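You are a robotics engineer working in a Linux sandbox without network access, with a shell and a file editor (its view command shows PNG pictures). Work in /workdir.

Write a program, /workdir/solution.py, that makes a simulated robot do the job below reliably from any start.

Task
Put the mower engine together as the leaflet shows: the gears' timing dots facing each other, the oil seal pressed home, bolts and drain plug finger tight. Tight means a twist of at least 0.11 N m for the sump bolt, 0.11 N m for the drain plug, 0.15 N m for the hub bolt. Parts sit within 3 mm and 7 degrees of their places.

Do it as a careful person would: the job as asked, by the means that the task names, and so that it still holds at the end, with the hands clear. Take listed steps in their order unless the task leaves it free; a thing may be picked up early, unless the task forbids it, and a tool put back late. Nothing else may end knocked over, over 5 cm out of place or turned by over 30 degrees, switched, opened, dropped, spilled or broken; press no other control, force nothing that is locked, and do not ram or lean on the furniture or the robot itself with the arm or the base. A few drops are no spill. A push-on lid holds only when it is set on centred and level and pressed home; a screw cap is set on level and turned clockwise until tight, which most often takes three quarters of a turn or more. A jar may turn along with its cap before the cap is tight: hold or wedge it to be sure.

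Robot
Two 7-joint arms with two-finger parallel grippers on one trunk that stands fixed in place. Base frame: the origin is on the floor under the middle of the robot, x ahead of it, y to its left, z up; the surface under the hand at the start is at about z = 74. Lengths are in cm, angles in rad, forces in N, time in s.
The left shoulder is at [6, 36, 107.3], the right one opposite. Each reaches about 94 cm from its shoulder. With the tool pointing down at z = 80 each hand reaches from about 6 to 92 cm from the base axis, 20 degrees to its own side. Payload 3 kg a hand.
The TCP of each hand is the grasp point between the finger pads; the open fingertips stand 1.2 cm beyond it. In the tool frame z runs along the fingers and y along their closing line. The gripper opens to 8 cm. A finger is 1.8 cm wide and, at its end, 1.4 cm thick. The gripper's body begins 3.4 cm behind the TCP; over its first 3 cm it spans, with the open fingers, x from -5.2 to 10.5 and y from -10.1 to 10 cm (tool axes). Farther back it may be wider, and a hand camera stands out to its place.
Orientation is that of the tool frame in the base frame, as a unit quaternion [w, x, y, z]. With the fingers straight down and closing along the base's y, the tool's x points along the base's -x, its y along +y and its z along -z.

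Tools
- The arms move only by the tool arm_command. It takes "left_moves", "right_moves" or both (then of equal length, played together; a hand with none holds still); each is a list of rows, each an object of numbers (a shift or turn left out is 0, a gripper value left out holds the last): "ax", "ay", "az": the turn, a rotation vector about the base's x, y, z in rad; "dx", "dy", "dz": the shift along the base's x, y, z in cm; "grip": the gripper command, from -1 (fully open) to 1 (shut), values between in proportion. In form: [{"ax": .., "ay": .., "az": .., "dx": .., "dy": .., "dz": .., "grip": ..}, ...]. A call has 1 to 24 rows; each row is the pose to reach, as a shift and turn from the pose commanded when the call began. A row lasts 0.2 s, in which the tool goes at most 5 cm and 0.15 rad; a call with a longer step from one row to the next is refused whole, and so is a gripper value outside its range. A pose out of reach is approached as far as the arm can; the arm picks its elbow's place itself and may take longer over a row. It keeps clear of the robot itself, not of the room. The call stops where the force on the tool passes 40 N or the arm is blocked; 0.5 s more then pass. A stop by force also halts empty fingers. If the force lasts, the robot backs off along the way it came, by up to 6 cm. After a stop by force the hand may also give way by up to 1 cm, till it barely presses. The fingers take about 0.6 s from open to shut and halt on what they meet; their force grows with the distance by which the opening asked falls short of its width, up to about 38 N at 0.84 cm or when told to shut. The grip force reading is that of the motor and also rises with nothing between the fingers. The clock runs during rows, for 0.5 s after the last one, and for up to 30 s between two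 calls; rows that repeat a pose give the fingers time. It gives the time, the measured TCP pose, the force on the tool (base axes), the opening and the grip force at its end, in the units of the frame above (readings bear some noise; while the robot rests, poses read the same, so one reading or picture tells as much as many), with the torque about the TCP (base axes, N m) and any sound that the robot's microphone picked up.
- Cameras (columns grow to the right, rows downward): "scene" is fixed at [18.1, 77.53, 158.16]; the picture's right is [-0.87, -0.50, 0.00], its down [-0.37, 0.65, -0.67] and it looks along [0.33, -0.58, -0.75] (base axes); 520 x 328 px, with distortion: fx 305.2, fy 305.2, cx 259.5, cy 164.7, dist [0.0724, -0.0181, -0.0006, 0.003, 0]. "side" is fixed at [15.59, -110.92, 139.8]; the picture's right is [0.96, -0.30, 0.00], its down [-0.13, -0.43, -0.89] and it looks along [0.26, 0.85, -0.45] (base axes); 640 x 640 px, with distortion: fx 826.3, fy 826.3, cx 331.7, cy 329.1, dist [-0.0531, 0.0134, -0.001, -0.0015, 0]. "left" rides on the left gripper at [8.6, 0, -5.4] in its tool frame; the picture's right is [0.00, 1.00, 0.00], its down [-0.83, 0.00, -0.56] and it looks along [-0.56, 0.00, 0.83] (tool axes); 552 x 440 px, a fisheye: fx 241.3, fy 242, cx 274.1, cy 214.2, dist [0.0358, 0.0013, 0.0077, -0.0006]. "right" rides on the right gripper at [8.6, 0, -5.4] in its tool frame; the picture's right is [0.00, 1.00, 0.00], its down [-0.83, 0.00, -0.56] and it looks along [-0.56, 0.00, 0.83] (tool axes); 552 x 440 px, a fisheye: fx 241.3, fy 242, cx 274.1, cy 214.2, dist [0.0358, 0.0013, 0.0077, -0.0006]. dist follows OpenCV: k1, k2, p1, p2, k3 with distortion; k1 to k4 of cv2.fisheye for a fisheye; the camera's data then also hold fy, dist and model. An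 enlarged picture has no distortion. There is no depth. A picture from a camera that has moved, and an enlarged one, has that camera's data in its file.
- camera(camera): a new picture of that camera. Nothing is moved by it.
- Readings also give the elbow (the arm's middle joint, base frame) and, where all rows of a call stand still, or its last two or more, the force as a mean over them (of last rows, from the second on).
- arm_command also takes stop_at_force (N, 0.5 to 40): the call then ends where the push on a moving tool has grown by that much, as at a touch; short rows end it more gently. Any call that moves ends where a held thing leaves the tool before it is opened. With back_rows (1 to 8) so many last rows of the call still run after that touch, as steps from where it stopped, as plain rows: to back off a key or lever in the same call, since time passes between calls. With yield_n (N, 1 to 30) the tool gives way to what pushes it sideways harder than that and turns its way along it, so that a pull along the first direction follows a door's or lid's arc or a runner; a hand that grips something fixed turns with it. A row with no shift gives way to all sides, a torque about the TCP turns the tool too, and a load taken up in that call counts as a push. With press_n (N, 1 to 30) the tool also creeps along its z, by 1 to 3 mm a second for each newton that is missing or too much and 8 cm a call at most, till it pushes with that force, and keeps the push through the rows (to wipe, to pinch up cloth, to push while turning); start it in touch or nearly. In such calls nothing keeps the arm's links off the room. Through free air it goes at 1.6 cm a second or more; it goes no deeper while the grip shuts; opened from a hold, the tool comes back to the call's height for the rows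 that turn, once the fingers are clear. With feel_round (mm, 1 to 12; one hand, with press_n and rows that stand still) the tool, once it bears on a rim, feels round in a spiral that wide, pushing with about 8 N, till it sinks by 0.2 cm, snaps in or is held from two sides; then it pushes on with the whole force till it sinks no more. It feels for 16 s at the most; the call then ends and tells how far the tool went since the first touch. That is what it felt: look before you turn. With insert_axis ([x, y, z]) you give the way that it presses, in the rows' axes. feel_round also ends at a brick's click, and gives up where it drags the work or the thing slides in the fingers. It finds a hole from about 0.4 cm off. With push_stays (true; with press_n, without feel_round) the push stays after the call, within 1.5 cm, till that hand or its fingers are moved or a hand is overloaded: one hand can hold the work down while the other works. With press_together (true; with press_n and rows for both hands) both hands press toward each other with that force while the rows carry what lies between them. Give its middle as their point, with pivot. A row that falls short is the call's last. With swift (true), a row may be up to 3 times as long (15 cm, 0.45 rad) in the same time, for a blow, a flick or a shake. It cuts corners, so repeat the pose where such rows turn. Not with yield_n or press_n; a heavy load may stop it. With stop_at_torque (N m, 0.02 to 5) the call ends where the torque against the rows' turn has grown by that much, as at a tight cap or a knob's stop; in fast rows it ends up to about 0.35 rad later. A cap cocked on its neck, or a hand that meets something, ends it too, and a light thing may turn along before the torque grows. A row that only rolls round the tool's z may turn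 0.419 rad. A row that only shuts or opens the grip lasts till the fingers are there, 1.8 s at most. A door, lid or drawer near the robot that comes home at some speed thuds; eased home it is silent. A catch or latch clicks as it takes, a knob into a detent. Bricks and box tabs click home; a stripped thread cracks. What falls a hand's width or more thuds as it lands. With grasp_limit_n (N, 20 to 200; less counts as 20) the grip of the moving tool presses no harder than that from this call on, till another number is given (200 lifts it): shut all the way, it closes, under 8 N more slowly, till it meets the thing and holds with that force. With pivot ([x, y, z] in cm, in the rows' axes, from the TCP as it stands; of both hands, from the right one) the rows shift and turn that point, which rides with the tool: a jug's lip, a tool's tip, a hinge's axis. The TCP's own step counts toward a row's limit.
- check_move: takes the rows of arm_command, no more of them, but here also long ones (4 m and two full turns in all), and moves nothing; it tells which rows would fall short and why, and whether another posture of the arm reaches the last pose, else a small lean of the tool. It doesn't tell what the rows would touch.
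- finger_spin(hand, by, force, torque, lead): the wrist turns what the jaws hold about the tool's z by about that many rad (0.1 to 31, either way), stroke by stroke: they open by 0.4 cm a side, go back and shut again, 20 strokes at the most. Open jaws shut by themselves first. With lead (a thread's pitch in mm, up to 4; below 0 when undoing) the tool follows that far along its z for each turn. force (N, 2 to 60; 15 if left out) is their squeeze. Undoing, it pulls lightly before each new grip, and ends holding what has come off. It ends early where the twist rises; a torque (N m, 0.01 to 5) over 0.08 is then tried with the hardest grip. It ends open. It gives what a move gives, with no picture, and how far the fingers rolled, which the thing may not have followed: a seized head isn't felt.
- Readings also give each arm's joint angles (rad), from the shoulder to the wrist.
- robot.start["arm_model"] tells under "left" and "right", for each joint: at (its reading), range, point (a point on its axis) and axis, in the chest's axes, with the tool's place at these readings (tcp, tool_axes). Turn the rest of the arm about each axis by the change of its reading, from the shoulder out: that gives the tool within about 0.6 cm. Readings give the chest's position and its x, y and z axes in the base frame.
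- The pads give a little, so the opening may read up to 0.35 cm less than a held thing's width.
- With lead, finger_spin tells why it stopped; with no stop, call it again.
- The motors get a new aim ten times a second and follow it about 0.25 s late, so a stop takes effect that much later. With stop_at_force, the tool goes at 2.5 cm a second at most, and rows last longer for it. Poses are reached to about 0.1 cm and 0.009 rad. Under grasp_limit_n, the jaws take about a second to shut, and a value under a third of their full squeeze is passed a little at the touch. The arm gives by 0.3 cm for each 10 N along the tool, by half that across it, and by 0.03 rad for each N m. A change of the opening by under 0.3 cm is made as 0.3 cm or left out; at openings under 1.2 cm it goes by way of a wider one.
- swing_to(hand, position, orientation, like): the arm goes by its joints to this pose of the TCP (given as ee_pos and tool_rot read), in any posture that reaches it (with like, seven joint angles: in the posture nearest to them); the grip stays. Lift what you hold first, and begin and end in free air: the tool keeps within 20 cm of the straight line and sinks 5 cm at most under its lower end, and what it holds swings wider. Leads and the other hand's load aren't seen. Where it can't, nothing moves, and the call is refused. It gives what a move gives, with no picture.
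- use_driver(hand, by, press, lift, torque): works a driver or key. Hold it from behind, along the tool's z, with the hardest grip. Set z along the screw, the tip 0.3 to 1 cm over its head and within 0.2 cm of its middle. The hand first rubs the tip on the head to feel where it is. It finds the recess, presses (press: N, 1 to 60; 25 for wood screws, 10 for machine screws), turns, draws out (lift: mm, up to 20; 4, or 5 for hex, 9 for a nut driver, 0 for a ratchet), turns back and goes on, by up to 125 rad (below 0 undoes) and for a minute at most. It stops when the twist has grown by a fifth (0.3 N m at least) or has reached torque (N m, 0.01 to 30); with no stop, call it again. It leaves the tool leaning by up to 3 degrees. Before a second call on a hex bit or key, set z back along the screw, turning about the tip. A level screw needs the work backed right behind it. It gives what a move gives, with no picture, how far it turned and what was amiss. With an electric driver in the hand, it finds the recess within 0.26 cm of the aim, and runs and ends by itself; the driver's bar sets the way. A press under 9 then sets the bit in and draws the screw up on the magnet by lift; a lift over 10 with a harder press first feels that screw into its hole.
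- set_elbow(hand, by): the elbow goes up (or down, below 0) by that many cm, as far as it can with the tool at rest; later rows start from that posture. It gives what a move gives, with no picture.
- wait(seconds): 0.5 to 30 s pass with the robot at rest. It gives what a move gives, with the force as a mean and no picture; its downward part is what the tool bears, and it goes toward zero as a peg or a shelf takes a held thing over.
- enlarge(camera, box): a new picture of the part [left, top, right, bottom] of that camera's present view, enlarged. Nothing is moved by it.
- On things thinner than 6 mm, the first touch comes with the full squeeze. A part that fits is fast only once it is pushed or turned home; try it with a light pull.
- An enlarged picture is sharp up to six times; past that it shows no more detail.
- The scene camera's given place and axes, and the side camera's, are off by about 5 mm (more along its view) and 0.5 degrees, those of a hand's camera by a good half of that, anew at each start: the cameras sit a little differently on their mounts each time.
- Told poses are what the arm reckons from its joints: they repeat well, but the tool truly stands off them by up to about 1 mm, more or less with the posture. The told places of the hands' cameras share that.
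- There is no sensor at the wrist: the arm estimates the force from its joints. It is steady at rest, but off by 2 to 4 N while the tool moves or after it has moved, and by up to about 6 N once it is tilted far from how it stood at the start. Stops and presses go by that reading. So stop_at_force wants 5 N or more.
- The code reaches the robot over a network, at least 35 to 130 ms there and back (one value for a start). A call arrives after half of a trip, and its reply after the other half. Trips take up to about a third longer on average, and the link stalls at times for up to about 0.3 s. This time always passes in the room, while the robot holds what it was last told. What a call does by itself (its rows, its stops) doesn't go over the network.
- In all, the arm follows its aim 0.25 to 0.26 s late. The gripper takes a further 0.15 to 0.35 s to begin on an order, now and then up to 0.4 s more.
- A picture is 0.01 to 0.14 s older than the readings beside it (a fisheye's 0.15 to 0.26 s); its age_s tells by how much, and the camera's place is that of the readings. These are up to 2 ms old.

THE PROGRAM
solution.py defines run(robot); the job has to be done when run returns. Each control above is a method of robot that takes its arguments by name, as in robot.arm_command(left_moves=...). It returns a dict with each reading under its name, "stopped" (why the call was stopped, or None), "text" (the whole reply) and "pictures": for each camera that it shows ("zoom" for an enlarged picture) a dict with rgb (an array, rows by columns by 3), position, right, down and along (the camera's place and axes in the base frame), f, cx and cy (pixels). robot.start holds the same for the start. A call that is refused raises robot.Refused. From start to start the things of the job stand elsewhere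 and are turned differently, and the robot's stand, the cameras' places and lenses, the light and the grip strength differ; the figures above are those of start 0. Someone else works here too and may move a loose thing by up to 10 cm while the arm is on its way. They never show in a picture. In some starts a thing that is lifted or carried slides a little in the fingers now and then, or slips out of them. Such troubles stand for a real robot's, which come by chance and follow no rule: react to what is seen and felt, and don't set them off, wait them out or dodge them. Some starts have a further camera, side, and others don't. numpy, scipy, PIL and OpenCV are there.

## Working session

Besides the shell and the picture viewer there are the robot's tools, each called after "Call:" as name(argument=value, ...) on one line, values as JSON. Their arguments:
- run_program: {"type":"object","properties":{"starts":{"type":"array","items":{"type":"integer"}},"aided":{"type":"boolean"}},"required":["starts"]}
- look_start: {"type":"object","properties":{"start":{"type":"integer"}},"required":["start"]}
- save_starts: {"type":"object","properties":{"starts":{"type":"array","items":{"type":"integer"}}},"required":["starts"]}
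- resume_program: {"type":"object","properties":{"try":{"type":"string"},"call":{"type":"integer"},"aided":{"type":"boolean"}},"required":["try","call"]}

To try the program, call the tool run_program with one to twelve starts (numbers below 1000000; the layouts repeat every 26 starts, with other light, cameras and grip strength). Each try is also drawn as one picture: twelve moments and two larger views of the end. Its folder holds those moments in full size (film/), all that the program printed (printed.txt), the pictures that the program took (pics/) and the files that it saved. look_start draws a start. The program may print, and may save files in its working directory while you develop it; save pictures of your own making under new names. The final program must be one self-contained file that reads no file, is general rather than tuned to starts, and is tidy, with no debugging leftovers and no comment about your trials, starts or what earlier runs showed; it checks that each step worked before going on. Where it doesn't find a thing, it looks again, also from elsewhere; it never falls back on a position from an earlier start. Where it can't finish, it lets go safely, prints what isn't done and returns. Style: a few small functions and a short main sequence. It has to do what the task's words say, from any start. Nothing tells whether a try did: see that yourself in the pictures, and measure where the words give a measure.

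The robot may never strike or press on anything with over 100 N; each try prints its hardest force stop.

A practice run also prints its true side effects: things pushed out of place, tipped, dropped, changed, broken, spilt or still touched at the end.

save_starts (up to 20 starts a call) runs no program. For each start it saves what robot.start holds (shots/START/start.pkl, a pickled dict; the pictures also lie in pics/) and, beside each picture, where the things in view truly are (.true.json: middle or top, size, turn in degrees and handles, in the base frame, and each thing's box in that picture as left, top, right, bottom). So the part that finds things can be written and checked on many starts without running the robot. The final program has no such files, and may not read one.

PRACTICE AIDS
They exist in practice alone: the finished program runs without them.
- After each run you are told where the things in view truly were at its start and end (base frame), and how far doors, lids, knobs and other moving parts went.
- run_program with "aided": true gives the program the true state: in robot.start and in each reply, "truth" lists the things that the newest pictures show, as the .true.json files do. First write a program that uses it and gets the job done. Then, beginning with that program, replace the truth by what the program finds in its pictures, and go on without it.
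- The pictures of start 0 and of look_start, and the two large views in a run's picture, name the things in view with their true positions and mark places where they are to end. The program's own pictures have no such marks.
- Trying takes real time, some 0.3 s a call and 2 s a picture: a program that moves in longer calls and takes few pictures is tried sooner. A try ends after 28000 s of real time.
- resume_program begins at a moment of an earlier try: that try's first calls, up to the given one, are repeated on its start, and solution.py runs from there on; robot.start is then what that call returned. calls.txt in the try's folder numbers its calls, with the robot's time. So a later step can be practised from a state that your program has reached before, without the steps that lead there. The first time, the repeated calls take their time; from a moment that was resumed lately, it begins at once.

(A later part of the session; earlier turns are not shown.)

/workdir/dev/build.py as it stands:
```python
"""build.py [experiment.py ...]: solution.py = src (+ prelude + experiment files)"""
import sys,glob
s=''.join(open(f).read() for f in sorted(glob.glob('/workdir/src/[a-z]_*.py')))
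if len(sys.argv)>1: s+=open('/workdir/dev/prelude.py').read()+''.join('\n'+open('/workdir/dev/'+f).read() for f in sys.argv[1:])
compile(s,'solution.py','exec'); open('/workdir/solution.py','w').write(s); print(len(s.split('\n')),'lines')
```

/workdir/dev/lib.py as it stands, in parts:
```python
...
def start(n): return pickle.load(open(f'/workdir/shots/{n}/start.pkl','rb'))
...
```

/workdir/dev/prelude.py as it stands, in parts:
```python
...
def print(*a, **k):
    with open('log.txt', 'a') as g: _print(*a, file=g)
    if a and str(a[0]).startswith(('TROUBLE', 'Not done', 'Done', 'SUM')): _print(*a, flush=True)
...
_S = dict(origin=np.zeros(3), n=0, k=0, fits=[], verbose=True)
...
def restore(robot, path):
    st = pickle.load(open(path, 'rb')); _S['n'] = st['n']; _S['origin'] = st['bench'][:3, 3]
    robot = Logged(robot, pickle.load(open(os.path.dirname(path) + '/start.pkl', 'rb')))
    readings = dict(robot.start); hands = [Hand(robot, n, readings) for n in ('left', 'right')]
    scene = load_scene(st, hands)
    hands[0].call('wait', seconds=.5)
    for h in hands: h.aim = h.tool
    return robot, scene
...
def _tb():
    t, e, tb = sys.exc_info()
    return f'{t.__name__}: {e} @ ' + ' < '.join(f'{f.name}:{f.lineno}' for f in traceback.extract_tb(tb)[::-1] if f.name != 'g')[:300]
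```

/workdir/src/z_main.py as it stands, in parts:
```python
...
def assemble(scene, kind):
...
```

```bash
cd /workdir && cat src/i_steps.py
```

```text
# ---------------------------------------------------------------------------------------- steps

Thread = collections.namedtuple('Thread', 'home pitch tight')
THREADS = {'sump bolt': Thread(6.99, .125, .11), 'drain plug': Thread(10.385, .15, .11), 'hub bolt': Thread(16.5, .15, .15)}
ATTEMPTS = 10
MISHAPS = (Trouble, ArithmeticError, IndexError, ValueError, cv2.error)  # a fit can fail on a picture that shows too little
PROBES = [(0, 0), (0, 0), (1, 0), (-1, 0), (0, 1), (0, -1), (2, 0), (-2, 0)]  # steps along and across the finger pads


def approach(scene, thing, plan):
    """Bring the open hand just above its grasp, looking on the way; returns whether the plan still holds."""
    hand, before, views, scene.trail = plan.hand, Thing(thing.kind, thing.frame), [], thing.middle
    fly(scene, hand, thing.frame @ plan.grasp, plan.fetch_joints)
    hand.grip(8)
    if not scene.just_seen:
        check_bench(scene, hand.look(ring(thing.place, 18)))
    for height, span in ((11, 1.2), (3.5, .3)):
        tool = thing.frame @ plan.grasp
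        lower(scene, hand, raised(tool, max(height, headroom(scene, hand, tool, .4))))
        views.append(hand.look(thing.corners(span + .4)))
        if shows(scene, thing, views[-1]) is None:
            continue
        if locate(scene, thing, views, span) < .4 or (shows(scene, thing, views[-1]) or 0) < .3:
            raise Trouble(f'the {thing.kind} is not where it was')
        if thing.kind in DOTS:
            read_dot(scene, thing, views)
        tools = (thing.frame @ plan.grasp)[None]
        strain = hand.arm.solve(raised(tools, 3.5), hand.reading('joint angles')[None])[1]
        crowd = hand_crowding(scene.blocks(thing), tools, plan.opening, strain)[0]
        if norm(rotation_between(before.frame, thing.frame)) > .3 or norm(thing.middle - before.middle) > 1.5:
            return False
        if crowd == np.inf and norm(thing.corners(0) - before.corners(0), axis=1).max() > .15:
            return False
    return True


def reach_down(scene, thing, plan):
    scene.just_seen = False
    plan.hand.grip(plan.opening)
    if plan.hand.creep(thing.frame @ plan.grasp, stride=.5) > .25:
        raise Trouble(f'the fingers did not get down to the {thing.kind}')


def pick(scene, thing, plan):
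    """Grip a thing from just above."""
    hand = plan.hand
    reach_down(scene, thing, plan)
    hand.grip(0, grasp_limit_n=20 if thing.kind in SOFT else 200)
    if hand.opening < .15 or plan.width and not plan.width - .45 < hand.opening < plan.width + .35:
        hand.grip(plan.opening)
        raise Trouble(f'the fingers missed the {thing.kind}')
    scene.things.remove(thing)
    hand.load, hand.grasp, hand.origin = thing, inv(thing.frame) @ hand.tool, (thing.frame, hand.reading('joint angles'))


def let_go(scene, hand, frame, opening):
    """Open the fingers and lift them clear of the thing, which should come to rest at frame."""
    hand.load.frame, scene.trail = frame, frame[:3, 3]
    scene.things.append(hand.load)
    hand.load = None
    hand.grip(opening)
    hand.move(raised(hand.tool, 2.5), stride=.5)


def set_down(scene, hand, frame, joints):
    ferry(scene, hand, raised(frame, 2), joints)
    with contextlib.suppress(Trouble):
        lower(scene, hand, raised(frame @ hand.grasp, 2))
        if tilt_of(frame) < .1:
            regard(scene, hand)
    with contextlib.suppress(Trouble):
        hand.creep(raised(frame @ hand.grasp, .08), stride=.3)
    let_go(scene, hand, frame, hand.opening + 1.5)


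def shift(scene, thing, plan):
    """Take a thing up, set it down elsewhere and see how it has come to rest."""
    turning = abs(tilt_of(plan.seat) - tilt_of(thing.frame)) > .2
    pick(scene, thing, plan)
    set_down(scene, plan.hand, plan.seat, plan.seat_joints)
    plan.hand.move(raised(plan.hand.tool, 7), grip=8)
    views = [plan.hand.look(thing.corners(3))]
    locate(scene, thing, views, 2, math.pi if thing.lying else .3)
    if (locate(scene, thing, views, .4) < .5 or turning) and not examine(scene, thing):
        raise Trouble(f'the {thing.kind} is not where it was put')


def borrow_prod(scene, thing, plan):
    """Draw a bolt that stands loose in its hole and set its tip beside a thing; returns the plan to put it back."""
    hand, loans = plan.hand, [(scene.plan(bolt, bolt.frame, plan.hand), bolt) for bolt in scene.unfastened('sump bolt')]
    loan, bolt = min(loans, key=lambda option: option[0].cost if option[0] else np.inf)
    if not (loan and any(approach(scene, bolt, loan) for _ in range(2))):
        raise Trouble('no bolt can be drawn as a prod')
    pick(scene, bolt, loan)
    frame, bolt.seated = thing.frame @ plan.grasp @ inv(loan.grasp), False
    ferry(scene, hand, raised(frame, 2), plan.fetch_joints)
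    regard(scene, hand)
    lower(scene, hand, raised(frame @ hand.grasp, 2))
    regard(scene, hand)
    lower(scene, hand, frame @ hand.grasp)
    return loan


def nudge(scene, thing, plan):
    """Push a thing along with a fingertip or a prod, or drag it under a fingertip, and see where it has got to."""
    hand, way = plan.hand, (plan.seat - thing.frame)[:3, 3]
    loan = borrow_prod(scene, thing, plan) if plan.opening is PROD else reach_down(scene, thing, plan)
    if way[2] < -.1:
        hand.press(7, 8)
        hand.press(6, 10, way * (1, 1, 0))
    else:
        hand.creep(shifted(hand.tool, way), stride=.4)
    hand.move(shifted(hand.tool, -.3 * unit(way) + .3 * Z))
    thing.frame = shifted(thing.frame, 2.5 * unit(way * (1, 1, 0)))
    if loan:
        put_in(scene, loan)
    if not examine(scene, thing):
        raise Trouble(f'the {thing.kind} is not where it was pushed')


def ways_out(scene, things):
    """Plans that make one of the things easier to get at, the most direct first; some are None."""
    def hinders(other, thing):
        scene.things.remove(other)
        freed = scene.holds(thing)
        scene.things.append(other)
        return freed and not scene.holds(thing)

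    for thing in things:
        senses = [thing.reversed(thing.frame)] * bool(thing.kind in REVERSIBLE and abs(thing.frame[2, 2]) < .3) + [thing.frame]
        for tilt, thing.frame in itertools.product([] if thing.upright or thing.lying else righting_tilts(thing), senses):
            yield thing, scene.plan_shift(thing, tilt), shift
        yield thing, scene.plan_shift(thing), shift
    pairs = sorted(((other, thing) for thing in things for other in scene.loose() if other is not thing),
                   key=lambda pair: norm(pair[0].middle - pair[1].middle) - pair[0].model.radius)
    for other, thing in pairs[:4]:
        if norm(other.middle - thing.middle) - other.model.radius < 11 and hinders(other, thing):
            yield other, scene.plan_shift(other), shift
    for thing in things:
        yield thing, scene.plan_nudge(thing), nudge


def make_way(scene, things):
    for thing, plan, action in ways_out(scene, things):
        if plan:
            return approach(scene, thing, plan) and action(scene, thing, plan)
    raise Trouble(f'no hand gets at the {things[0].kind}')


def fetch(scene, kind):
    """Take the handiest part of a kind; returns the plan for it."""
    for _ in range(10):
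        things, seats = scene.loose(kind), scene.seats(kind)
        if not things:
            raise Trouble(f'the {kind} is not in sight')
        options = [(plan, thing) for thing in things for seat in seats if (plan := scene.plan(thing, seat))]
        if options:
            plan, thing = min(options, key=lambda option: option[0].cost)
            if approach(scene, thing, plan):
                pick(scene, thing, plan)
                return plan
        else:
            make_way(scene, things)
    raise Trouble(f'the {kind} does not keep still')


def insert(scene, plan):
    """Carry the held thing over its seat, line it up and lower it in."""
    hand, thing, fit = plan.hand, plan.hand.load, FITS[plan.hand.load.kind]
    depth = max(0, scene.level + fit.mouth - plan.seat[2, 3])
    ferry(scene, hand, raised(plan.seat, depth + .8), plan.seat_joints)
    goal, wide = plan.seat @ hand.grasp, thing.model.radius > 5
    for along, across in PROBES:
        lower(scene, hand, raised(goal, depth + .8))
        regard(scene, hand)
        spin = rotation_between(plan.seat, thing.frame)[2] * (fit.spins in (6, 24)) + .012 * along * wide
        side, mouth = hand.tool[:3, 1], (*plan.seat[:2, 3], scene.level + min(fit.mouth, 11))
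        probe = (not wide) * ((.12 + .02 * norm(hand.grasp[:3, 3])) * along * np.cross(side, Z) + .12 * across * side)
        goal = shifted(turned(plan.seat, spin * Z, plan.seat[:3, 3]), sight_case(scene, hand, mouth)[0] + probe) @ hand.grasp
        hand.move(raised(goal, depth + .4), 16, .5)
        left = hand.creep(goal, 10, .25)
        if thing.kind == 'dowel' and left > .15:
            hand.press(25)
            hand.press(2, 5)
            left = hand.tool[2, 3] - goal[2, 3]
        if left < max(.15, min(.5, depth - .5)) and norm((hand.tool - goal)[:2, 3]) < .25:
            return
    raise Trouble(f'the {thing.kind} does not go in')


def gauge(scene, hand, thing, most=1.5):
    """Look how a thing sits on the engine, up to most above its frame; returns its frame and the share that fits."""
    offset, views = sight_case(scene, hand, thing.middle + thing.model.height / 4 * Z)
    views = [view.reddened() if thing.kind in SOFT else view for view in views[int(thing.model.radius < 3):]]
    screens, expected, lean = scene.screens(thing), shifted(thing.frame, offset), .03 * (thing.model.radius > 5)
    frames = [turned(frame, vector, expected[:3, 3]) for frame in thing.rolls(expected)
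              for vector in np.unique(lean * grid(range(-3, 4), range(-3, 4), [0]), axis=0)]
    shifts = grid(*[(-.08, 0, .08)] * 2, np.arange(-.8 if thing.kind in THREADED else -.2, most, .1))
    frame = likeliest(thing.model, views, frames, shifts, .1, screens, .01)
    frame, share = refine(thing.model, views, frame, (.05, .05, .2, lean, lean, .1 * (not thing.round)), .15, screens)
    return raised(pose(thing.place, frame[:3, :3]), frame[2, 3] - expected[2, 3]), share


def excess(scene, hand, thing, most=1.5, allowed=math.inf):
    """How far above its frame any part of a thing sits, which is noted; bad news is checked from another side."""
    def above(frame):
        return carry(frame - thing.frame, thing.model.skin(.8))[:, 2].max()

    (frame, share), least = gauge(scene, hand, thing, most), .6 if thing.kind == 'gasket' else .35
    if share < least or above(frame) > allowed:
        frame, share = max((frame, share - .1), gauge(scene, peek(scene, thing), thing, most), key=lambda fit: fit[1])
    if share < least:
        raise Trouble(f'the {thing.kind} is not seen in its place')
    height, thing.frame = above(frame), frame
    return height


def touch(scene, thing, opening, depth):
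    """Lower the fingertips onto a thing, or astride it to a depth below its top; returns the hand."""
    hand, tool, joints, _ = scene.plan_upright(thing.place + (thing.model.height + 1.2) * Z, opening + .3)
    fly(scene, hand, tool, joints)
    lower(scene, hand, raised(tool, 3.5), opening + 2)
    tool, hand.snapped = shifted(tool, sight_case(scene, hand, thing.place)[0]), False
    hand.grip(opening)
    hand.creep(raised(tool, -1.2 - depth), 10, .25)
    return hand


def back_off(hand):
    hand.move(raised(hand.tool, 5), stride=.7)
    hand.grip(6)
    return hand


def push(scene, thing, opening):
    """Press on a thing from above; a seal harder and harder, till it snaps in. Returns the hand."""
    hand = touch(scene, thing, opening, .4)
    hand.press(15)
    for extra in (0, .25, .5)[:1 + 2 * (thing.kind == 'seal')]:
        if not hand.snapped:
            hand.press(30)
            hand.send(np.outer([.25, .5, .75, 1, 1, 1], [0, 0, -extra, 0, 0, 0]))
    hand.press(2, 5)
    return back_off(hand)


def inspect(scene, hand, thing, most):
    """See that a thing sits in the seat that its frame gives, the right way round; dowels and gasket get a push if need be."""
    kind, seat = thing.kind, thing.frame
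    allowed = .6 if kind in FASTENERS else .8 if kind == 'gasket' else .25
    above = excess(scene, hand, thing, most, .8 if kind == 'dowel' else allowed)
    if kind == 'dowel' and above > .05:
        above += excess(scene, push(scene, thing, 0), thing, allowed=allowed - above)
    if kind == 'gasket' and above > allowed:
        for dowel in scene.fitted('dowel'):
            hand = back_off(touch(scene, dowel, 1.4, .8))
        thing.frame = seat
        above = excess(scene, hand, thing, most, allowed)
    if above > allowed:
        raise Trouble(f'the {kind} sits {above:.1f} cm too high')
    if kind in DOTS:
        over_dot = carry(seat, 3 * np.array(DOTS[kind].place))
        seen = (read_dot(scene, thing, [hand.look(thing.corners(.5))])
                or read_dot(scene, thing, [vantage(scene, scene.hands, over_dot, thing.corners(1), (0, 15), 27)]))
        if not seen or abs(rotation_between(seat, thing.frame)[2]) > .09:
            raise Trouble(f'the dot on the {kind} does not face the other gear')
    thing.frame, thing.seated = thing.frame if kind in THREADED else seat, True


def put_in(scene, plan):
    """Bring the held part into its seat, let it go and see that it sits there."""
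    thing, fit = plan.hand.load, FITS[plan.hand.load.kind]
    seat = min(scene.seats(thing.kind), key=lambda seat: norm((seat - plan.seat)[:3, 3]))
    insert(scene, plan)
    let_go(scene, plan.hand, seat, fit.width + fit.play)
    inspect(scene, plan.hand, thing, plan.seat[2, 3] - seat[2, 3] + 1.5)


def install(scene, kind):
    """Put one part of a kind in its place, unless it is there already."""
    for thing, seat in itertools.product(scene.loose(kind), scene.seats(kind)):
        if thing.upright and norm((thing.place - seat[:3, 3]) * (2, 2, 1)) < .8:
            found, thing.frame = thing.frame, seat
            with contextlib.suppress(Trouble):
                return inspect(scene, peek(scene, thing), thing, 1.5)
            thing.frame = found
    put_in(scene, fetch(scene, kind))


def press_seal(scene, seal):
    if not push(scene, seal, 2.65).snapped:
        raise Trouble('the seal does not snap in')


def reseat_dowel(scene, dowel):
    """Push a dowel down again if it has come up through the cover."""
    frame, share = gauge(scene, peek(scene, dowel), dowel)
    if share < .35 or frame[2, 3] - dowel.place[2] > .12:
        push(scene, dowel, 0)


def tighten(scene, bolt):
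    """Run a bolt in by its head, stroke by stroke, till it is down and has withstood a firm twist more than once."""
    fit, thread = FITS[bolt.kind], THREADS[bolt.kind]
    home, opening = scene.level + thread.home, fit.width + 1
    hand, tool, joints, sweep = scene.plan_upright(np.r_[bolt.place[:2], home + fit.tips], opening + .1, (120, 100, 60, 40))
    tool = raised(tool, bolt.place[2] - home)
    fly(scene, hand, tool, joints)
    lower(scene, hand, raised(tool, 2.5), opening + .2)
    tool = shifted(tool, sight_case(scene, hand, bolt.place + 3 * Z)[0])
    hand.creep(tool, stride=.5)
    grasp, sink, firm = inv(pose(bolt.place)) @ tool, thread.pitch * round(sweep / rad(60)) / 6, 0
    for stroke in range(1, int((bolt.place[2] - home + .5) * 1.6 / sink)):
        guard = {'stop_at_torque': .2} if bolt.place[2] < home + .2 else {}
        angle = hand.stroke(pose(bolt.place) @ grasp, opening, sweep, **guard)
        if hand.opening < fit.width - .5:
            scene.things.remove(bolt)
            raise Trouble(f'the {bolt.kind} is not in its hole')
        held = angle < sweep - .05 and any(hand.twist(opening, back) > thread.tight + .04 for back in (min(angle, .3), 0, 0))
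        firm += held
        bolt.frame = raised(bolt.frame, max(home - bolt.place[2], -sink * angle / sweep))
        if held and firm > 1 or stroke % 8 == 0:
            hand.grip(opening + .2)
            hand.move(raised(hand.tool, 2), stride=.7)
            frame, share = gauge(scene, hand, bolt, .8)
            bolt.frame = raised(frame, max(0, home - frame[2, 3])) if share > .35 else bolt.frame
            if held and firm > 1 and bolt.place[2] < home + .1 * min(firm, 4):
                return
            hand.creep(raised(hand.tool, (pose(bolt.place) @ grasp)[2, 3] - hand.tool[2, 3]), stride=.5)
    raise Trouble(f'the {bolt.kind} does not get tight')


def withdraw(scene):
    """Put back whatever is held, and lift the hands clear."""
    for hand in scene.hands:
        if hand.load and hand.origin and hand.opening > .15:
            with contextlib.suppress(Trouble):
                set_down(scene, hand, *hand.origin)
        if hand.load and hand.origin and hand.opening > .15:
            hand.creep(raised(hand.tool, scene.level + 1.5 - hand.tool[2, 3]))
        if hand.load:
            let_go(scene, hand, hand.tool @ inv(hand.grasp), hand.opening + 1)
        elif hand.reading('grasp_force') > 8:
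            hand.grip(hand.opening + 1.2)
        rise(scene, hand)


def persist(step, scene, *arguments):
    """Do a step; after trouble, look over the bench afresh and try again."""
    for scene.setbacks in range(ATTEMPTS):
        try:
            if scene.setbacks:
                withdraw(scene)
            if scene.setbacks and scene.bare is not None:
                take_stock(scene)
            return step(scene, *arguments)
        except MISHAPS as trouble:
            print(f'Trouble: {trouble}.')
            reason = trouble
    raise reason
```

```bash
cd /workdir && dev/lg 058_start104 470 640 '' 170 | grep -v "^ *FIT\|^ *fit" | head -70; grep -n "^ *545\b\|^545" runs/058_start104/calls.txt | head -2; grep -n "^ *267\b" runs/058_start124/calls.txt | head -2
```

```text
 470 t1095 arm_c l 16x[0.0,0.0,-3.4] {'saf': 10} -> [-5.02,4.17,9.89] side 15 tilt 29.8 F[0.9,0.5,1.9] o1.49 g34.0 w4
 471 t1096 arm_c l 2x[0.0,0.0,0.0] g2.4 -> [-5.02,4.17,9.79] side 15 tilt 29.8 F[-0.2,0.8,1.6] o2.38 g0.2 w1
 472 t1098 arm_c l 7x[0.01,-0.01,2.47] -> [-4.99,4.12,12.29] side 15 tilt 29.8 F[0.3,1.2,-0.8] o2.38 g0.0 w1
>> gauge 472 t1098 governor gear@[-5.0,4.0,8.0] 1.50
GAUGE governor gear 0.09 z 7.09 share 0.85
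 TRUTH [('governor gear',[-4.99,4.2,8.09],266.0,0),('governor spool',[9.81,12.8,0.69],115.0,0)]
CHECKPOINT 475 {'after': ['governor gear']}
>> install 475 t1098 washer
>> approach 475 t1098 washer@[-13.5,-21.4,1.6] left cost 4.9 w3.8 o4.7 to [0.0,0.0,9.2]/0
 476 t1102 arm_c l 10x[0.0,0.0,21.8] -> [-4.99,4.17,34.11] side 15 tilt 29.7 F[2.1,1.0,-1.3] o2.38 g0.0 w2
 477 t1104 swing l -> [-13.9,-21.4,34.11] side -0 tilt 50.1 F[0.3,1.8,0.3] o2.38 g0.0 dq 0.01 w1
 478 t1106 arm_c l 2x[0.0,0.0,0.0] g8.0 -> [-13.87,-21.33,34.12] side 0 tilt 50.2 F[0.7,1.8,0.1] o7.99 g0.0 w1
 480 t1108 arm_c l 8x[-0.0,0.01,-20.01] -> [-13.87,-21.3,14.04] side 0 tilt 50.2 F[0.4,1.9,-0.4] o7.99 g0.0 w1
 482 t1110 arm_c l 3x[-0.03,0.0,-3.0] -> [-13.9,-21.35,11.05] side 0 tilt 50.2 F[0.4,1.8,-0.5] o7.99 g0.2 w1
 483 t1112 arm_c l 7x[0.0,0.0,-4.58] {'saf': 10.0} -> [-13.87,-21.34,6.56] side 0 tilt 50.2 F[-0.8,1.3,0.1] o7.99 g0.0 w1
>> pick 484 t1112 washer@[-13.6,-21.4,1.4] left cost 4.9 w3.8 o4.7 to [0.0,0.0,9.2]/0
 485 t1114 arm_c l 2x[0.0,0.0,0.0] g4.7 -> [-13.86,-21.35,6.52] side 0 tilt 50.2 F[-0.1,2.0,0.3] o4.7 g0.0 w1
 486 t1117 arm_c l 10x[-0.0,0.01,-3.64] {'saf': 10.0} -> [-13.86,-21.34,2.87] side 0 tilt 50.2 F[0.8,2.2,0.0] o4.7 g0.0 w1
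 487 t1118 arm_c l 2x[0.0,0.0,0.0] g0.0 {'grasp_limit_n': 200} -> [-13.84,-21.26,2.85] side 0 tilt 50.3 F[0.4,4.4,0.3] o3.67 g34.9 w1
>> insert 487 t1118 left cost 4.9 w3.8 o4.7 to [0.0,0.0,9.2]/0
 488 t1122 arm_c l 8x[0.0,0.0,5.71] {'saf': 30} -> [-13.88,-21.27,8.57] side 0 tilt 50.2 F[-1.1,1.5,-1.1] o3.67 g34.1 w4
 489 t1125 arm_c l 8x[5.31,2.59,-0.02,-0.04,-0.05,0.27] {'saf': 16} -> [-8.61,-18.7,8.54] side 19 tilt 52.8 F[-0.3,1.9,-0.5] o3.67 g33.7 w4
DROP washer [ -8.3 -18.8 7. ]
 490 t1126 arm_c l 2x[0.0,0.0,0.0] g4.5 -> [-8.6,-18.71,8.56] side 19 tilt 52.8 F[0.1,2.0,-1.0] o4.46 g0.2 w1
 491 t1127 arm_c l 2x[0.0,0.0,0.0] g4.5 -> [-8.6,-18.71,8.56] side 19 tilt 52.8 F[0.1,1.8,-1.0] o4.46 g0.0 w1
Trouble: DROPPED washer.
>> withdraw 491 t1127
 492 t1129 arm_c l 2x[0.0,0.0,0.0] g5.5 -> [-8.61,-18.71,8.56] side 19 tilt 52.8 F[0.0,1.9,-1.2] o5.45 g0.0 w1
 493 t1131 arm_c l 8x[-0.01,0.0,2.5] -> [-8.59,-18.74,11.04] side 19 tilt 52.8 F[-0.6,1.7,-1.6] o5.45 g0.1 w1
 494 t1134 arm_c l 10x[0.0,0.0,23.05] -> [-8.57,-18.67,34.16] side 19 tilt 52.8 F[-0.4,2.0,-1.1] o5.45 g0.0 w1
 TRUTH [('thrust washer',[-12.09,-14.6,0.09],254.0,180)]
>> take_stock 495 t1134
 496 t1138 swing l -> [-22.96,59.42,38.09] side 180 tilt 0.1 F[1.3,-1.4,-0.2] o5.45 g0.0 dq 0.03 w2
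 497 t1140 swing r -> [-6.43,-40.72,33.98] side 180 tilt 0.2 F[-0.2,1.4,-1.1] o7.97 g0.1 dq 0.00 w1
 499 t1143 swing r -> [18.69,-32.82,34.01] side -90 tilt 15.0 F[-0.2,1.7,-0.7] o7.97 g0.1 dq 0.03 w1
 501 t1145 swing r -> [16.38,-2.71,33.95] side -60 tilt 15.3 F[0.2,2.4,-0.9] o7.97 g0.0 dq 0.03 w1
 503 t1148 swing r -> [-14.8,-1.13,33.86] side -90 tilt 15.0 F[-0.5,2.3,-0.3] o7.97 g0.0 dq 0.11 w1
 505 t1150 swing r -> [4.21,13.08,33.97] side -60 tilt 15.2 F[-1.5,2.1,0.2] o7.97 g0.0 dq 0.07 w1
 506 t1152 arm_c r 5x[0.0,0.0,-7.0] g8.0 -> [4.14,13.02,26.97] side -60 tilt 14.9 F[-0.5,-0.9,-0.6] o7.97 g0.1 w1
 508 t1154 arm_c r 6x[0.0,0.0,7.01] -> [4.18,13.04,34.04] side -60 tilt 14.9 F[-1.6,1.4,-0.9] o7.97 g0.0 w1
 509 t1157 swing r -> [-12.05,7.27,33.97] side 30 tilt 15.3 F[-0.3,0.7,-0.5] o7.97 g0.1 dq 0.09 w1
 510 t1158 arm_c r 5x[0.0,0.0,-7.0] g8.0 -> [-12.03,7.23,27.0] side 30 tilt 15.1 F[0.1,1.3,-0.7] o7.97 g0.1 w1
 512 t1160 arm_c r 6x[0.0,0.0,6.99] -> [-12.01,7.28,33.91] side 30 tilt 15.0 F[0.3,2.3,-0.4] o7.97 g0.1 w1
 513 t1163 swing r -> [-13.12,2.99,34.0] side -60 tilt 14.9 F[-0.3,2.5,-0.2] o7.97 g0.1 dq 0.16 w1
 514 t1165 arm_c r 5x[0.0,0.0,-7.0] g8.0 -> [-13.12,3.04,27.03] side -60 tilt 14.9 F[-0.3,2.0,-0.6] o7.97 g0.1 w1
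 516 t1167 arm_c r 6x[0.0,0.0,6.98] -> [-13.12,2.97,34.0] side -60 tilt 14.9 F[0.6,1.5,-1.2] o7.97 g0.1 w1
 517 t1169 swing r -> [0.43,-0.58,34.05] side -60 tilt 15.1 F[-0.2,0.6,-0.4] o7.97 g0.0 dq 0.03 w1
 518 t1171 arm_c r 5x[0.0,0.0,-7.0] g8.0 -> [0.56,-0.62,27.05] side -60 tilt 15.1 F[-1.4,2.2,-0.7] o7.97 g0.1 w1
 520 t1174 arm_c r 6x[0.0,0.0,6.92] -> [0.51,-0.62,33.98] side -60 tilt 15.0 F[-1.5,1.8,-2.7] o7.97 g0.1 w1
 521 t1177 swing r -> [-16.09,12.84,33.95] side 60 tilt 15.0 F[-0.1,0.8,-1.2] o7.97 g0.1 dq 0.21 w2
 523 t1179 swing r -> [7.04,11.91,34.02] side 30 tilt 14.9 F[-0.5,1.0,-2.4] o7.97 g0.1 dq 0.01 w1
 525 t1183 swing r -> [-23.03,-64.67,38.04] side 180 tilt 0.3 F[0.8,2.1,-0.3] o7.97 g0.0 dq 0.03 w2
 526 t1186 swing l -> [18.45,43.83,34.14] side 90 tilt 15.1 F[0.5,0.1,-0.7] o5.45 g0.0 dq 0.03 w1
 527 t1187 arm_c l 3x[0.0,0.0,0.0] g8.0 -> [18.44,43.88,34.07] side 90 tilt 15.0 F[1.2,0.0,-1.4] o7.97 g0.0 w1
 529 t1190 swing l -> [-6.45,45.33,34.02] side 150 tilt 0.2 F[1.1,-0.5,-1.0] o7.97 g0.1 dq 0.01 w1
 531 t1222 swing l -> [-11.93,6.76,34.09] side 150 tilt 14.9 F[1.4,-1.1,-0.3] o7.97 g0.1 dq 0.03 w12
 532 t1224 arm_c l 5x[0.0,0.0,-7.0] g8.0 -> [-11.86,6.79,27.14] side 150 tilt 14.8 F[0.9,-1.0,-1.2] o7.97 g0.1 w1
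CONFIRM hub bolt@[-5.0,10.1,1.5]/74L True halo 0.00
 534 t1230 arm_c l 6x[0.0,0.0,6.95] -> [-11.89,6.77,34.06] side 150 tilt 14.8 F[1.8,-0.6,-0.6] o7.97 g0.0 w3
 535 t1233 swing l -> [7.37,-21.65,34.16] side 90 tilt 14.9 F[1.0,-1.2,0.0] o7.97 g0.1 dq 0.04 w1
 536 t1234 arm_c l 5x[3.51,-3.56,-7.0] g8.0 -> [10.81,-25.16,27.05] side 90 tilt 14.9 F[1.7,-1.0,-0.3] o7.97 g0.0 w1
CONFIRM dowel@[22.2,-22.0,1.2] True halo 0.02
 538 t1239 arm_c l 6x[0.0,0.0,7.04] -> [10.76,-25.15,32.36] side 90 tilt 15.0 F[0.4,-0.5,-1.3] o7.97 g0.0 w2 left hand out of reach,approached as far as the arm can: row 
 539 t1241 swing l -> [-2.25,-9.53,34.14] side 120 tilt 15.0 F[0.6,-1.3,-0.1] o7.97 g0.0 dq 0.03 w1
 540 t1243 arm_c l 5x[0.0,0.0,-7.0] g8.0 -> [-2.32,-9.55,27.07] side 120 tilt 15.1 F[1.2,-0.2,-0.2] o7.97 g0.1 w1
 542 t1245 arm_c l 6x[0.0,0.0,7.02] -> [-2.29,-9.56,34.12] side 120 tilt 15.0 F[1.6,-0.5,-1.3] o7.97 g0.1 w1
 543 t1247 swing l -> [-16.8,-19.66,34.14] side 150 tilt 14.9 F[1.8,-0.7,-1.1] o7.97 g0.0 dq 0.10 w1
 544 t1249 arm_c l 5x[0.0,0.0,-7.0] g8.0 -> [-16.83,-19.65,27.09] side 150 tilt 15.1 F[1.4,-0.8,-0.2] o7.97 g0.1 w1
EXAMINE 545 washer@[-12.2,-14.9,0.2] -> washer@[-12.1,-14.7,0.1] score 0.54 halo 0.03 
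STOCK ['leaflet@[27.0,1.1,13.0]','gasket@[9.6,-29.0,1.4]','cover@[-5.7,39.9,2.6]','hub@[3.0,24.0,1.8]','pulley@[20.3,22.4,1.1]','seal@[17.5,-5.2,0.4]','drain plug@[-5.9,-
545:545 1249.1 s enlarge
267:267 645.6 s enlarge
```

```bash
cd /workdir && cat > dev/z1.py <<'EOF'
def run(robot):
    path, kind = ('/workdir/runs/058_start104/state_0545.pkl', 'washer') if robot.start['t'] > 1000 else ('/workdir/runs/058_start124/state_0267.pkl', 'camshaft')
    robot, scene = restore(robot, path)
    global ATTEMPTS
    ATTEMPTS = 3 if kind == 'camshaft' else 2
    try:
        scene.task = kind
        assemble(scene, kind)
    except Exception: print('TROUBLE', _tb())
    print('SUM', _S['n'], [l.strip() for l in open('log.txt') if l.startswith(('Trouble'))])
EOF
python3 dev/build.py z1.py
```

```text
2578 lines
```

Call:
resume_program(try="058_start124", call=267, aided=true)

```text
start 124: the program ran to its end; ended at 989 s after 152 calls; force stops 0; side effects: none; picture: runs/059_start124/film.png
truly, at the start (base frame, cm): crank gear middle [89.8, 27.5, 75.1], turned -103.0 degrees; camshaft middle [65.4, 11.7, 78.0], turned 36.0 degrees; governor gear middle [77.1, 21.8, 75.1], turned -3.0 degrees; governor spool middle [75.7, 7.8, 74.7], turned -85.0 degrees; oil strainer middle [43.3, -1.1, 75.5], turned -58.0 degrees; thrust washer middle [44.5, -23.5, 75.5], turned -90.0 degrees; dowel pin middle [48.6, 1.7, 75.8], turned -135.0 degrees; dowel pin middle [66.9, -14.9, 75.2], turned 72.0 degrees; sump gasket middle [66.1, -28.8, 75.3], turned -90.0 degrees; sump cover middle [56.6, 36.6, 76.6], turned -109.0 degrees; drive pulley middle [53.8, 16.6, 74.9], turned 34.0 degrees; drive hub middle [75.3, -8.2, 75.6], turned 12.0 degrees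; oil seal middle [42.4, -44.2, 74.4], turned 178.0 degrees; sump bolt middle [71.8, 0.5, 74.7], turned -96.0 degrees; sump bolt middle [44.3, -15.5, 74.6], turned -72.0 degrees; sump bolt middle [53.4, -20.1, 74.6], turned 121.0 degrees
truly, at the end (base frame, cm): crank gear middle [58.0, -2.2, 82.1], turned -89.0 degrees; camshaft middle [58.0, 3.2, 80.4], turned -90.0 degrees; governor gear middle [77.1, 21.8, 75.1], turned -3.0 degrees; governor spool middle [75.7, 7.8, 74.7], turned -85.0 degrees; oil strainer middle [43.3, -1.1, 75.5], turned -58.0 degrees; thrust washer middle [44.5, -23.5, 75.5], turned -90.0 degrees; dowel pin middle [48.6, 1.7, 75.8], turned -135.0 degrees; dowel pin middle [66.9, -14.9, 75.2], turned 72.0 degrees; sump gasket middle [66.1, -28.8, 75.3], turned -90.0 degrees; sump cover middle [56.6, 36.6, 76.6], turned -109.0 degrees; drive pulley middle [53.8, 16.6, 74.9], turned 34.0 degrees; drive hub middle [75.3, -8.2, 75.6], turned 12.0 degrees; oil seal middle [42.4, -44.2, 74.4], turned 178.0 degrees; sump bolt middle [71.8, 0.5, 74.7], turned -96.0 degrees; sump bolt middle [44.3, -15.5, 74.6], turned -72.0 degrees; sump bolt middle [53.4, -20.1, 74.6], turned 121.0 degrees
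SUM 419 ['Trouble: the camshaft slipped out.']
```

Call:
resume_program(try="058_start104", call=545, aided=true)

```text
start 104: the program ran to its end; ended at 1533 s after 114 calls; force stops 0; side effects: en strainer on the floor; picture: runs/060_start104/film.png
truly, at the start (base frame, cm): crank gear middle [74.5, 35.2, 75.1], turned -44.0 degrees; camshaft middle [45.2, 25.8, 78.0], turned 4.0 degrees; governor gear middle [70.9, 15.3, 75.1], turned 104.0 degrees; governor spool middle [64.6, 13.4, 74.7], turned 79.0 degrees; oil strainer middle [42.7, -25.3, 75.5], turned -86.0 degrees; thrust washer middle [39.5, -18.5, 75.5], turned -90.0 degrees; dowel pin middle [75.2, -19.2, 75.2], turned -74.0 degrees; dowel pin middle [38.4, -10.7, 75.2], turned 82.0 degrees; sump gasket middle [61.1, -23.8, 75.3], turned -90.0 degrees; sump cover middle [46.2, 45.4, 76.6], turned -100.0 degrees; drive pulley middle [73.2, 25.1, 74.9], turned 44.0 degrees; drive hub middle [55.8, 26.8, 75.6], turned -152.0 degrees; oil seal middle [70.3, -2.4, 74.4], turned -92.0 degrees; sump bolt middle [35.9, -24.1, 74.6], turned -108.0 degrees; sump bolt middle [35.1, -35.5, 74.6], turned -31.0 degrees; sump bolt middle [40.7, -7.6, 74.7], turned 27.0 degrees
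truly, at the end (base frame, cm): 
SUM 659 ['Trouble: the washer is not where it was.']
```

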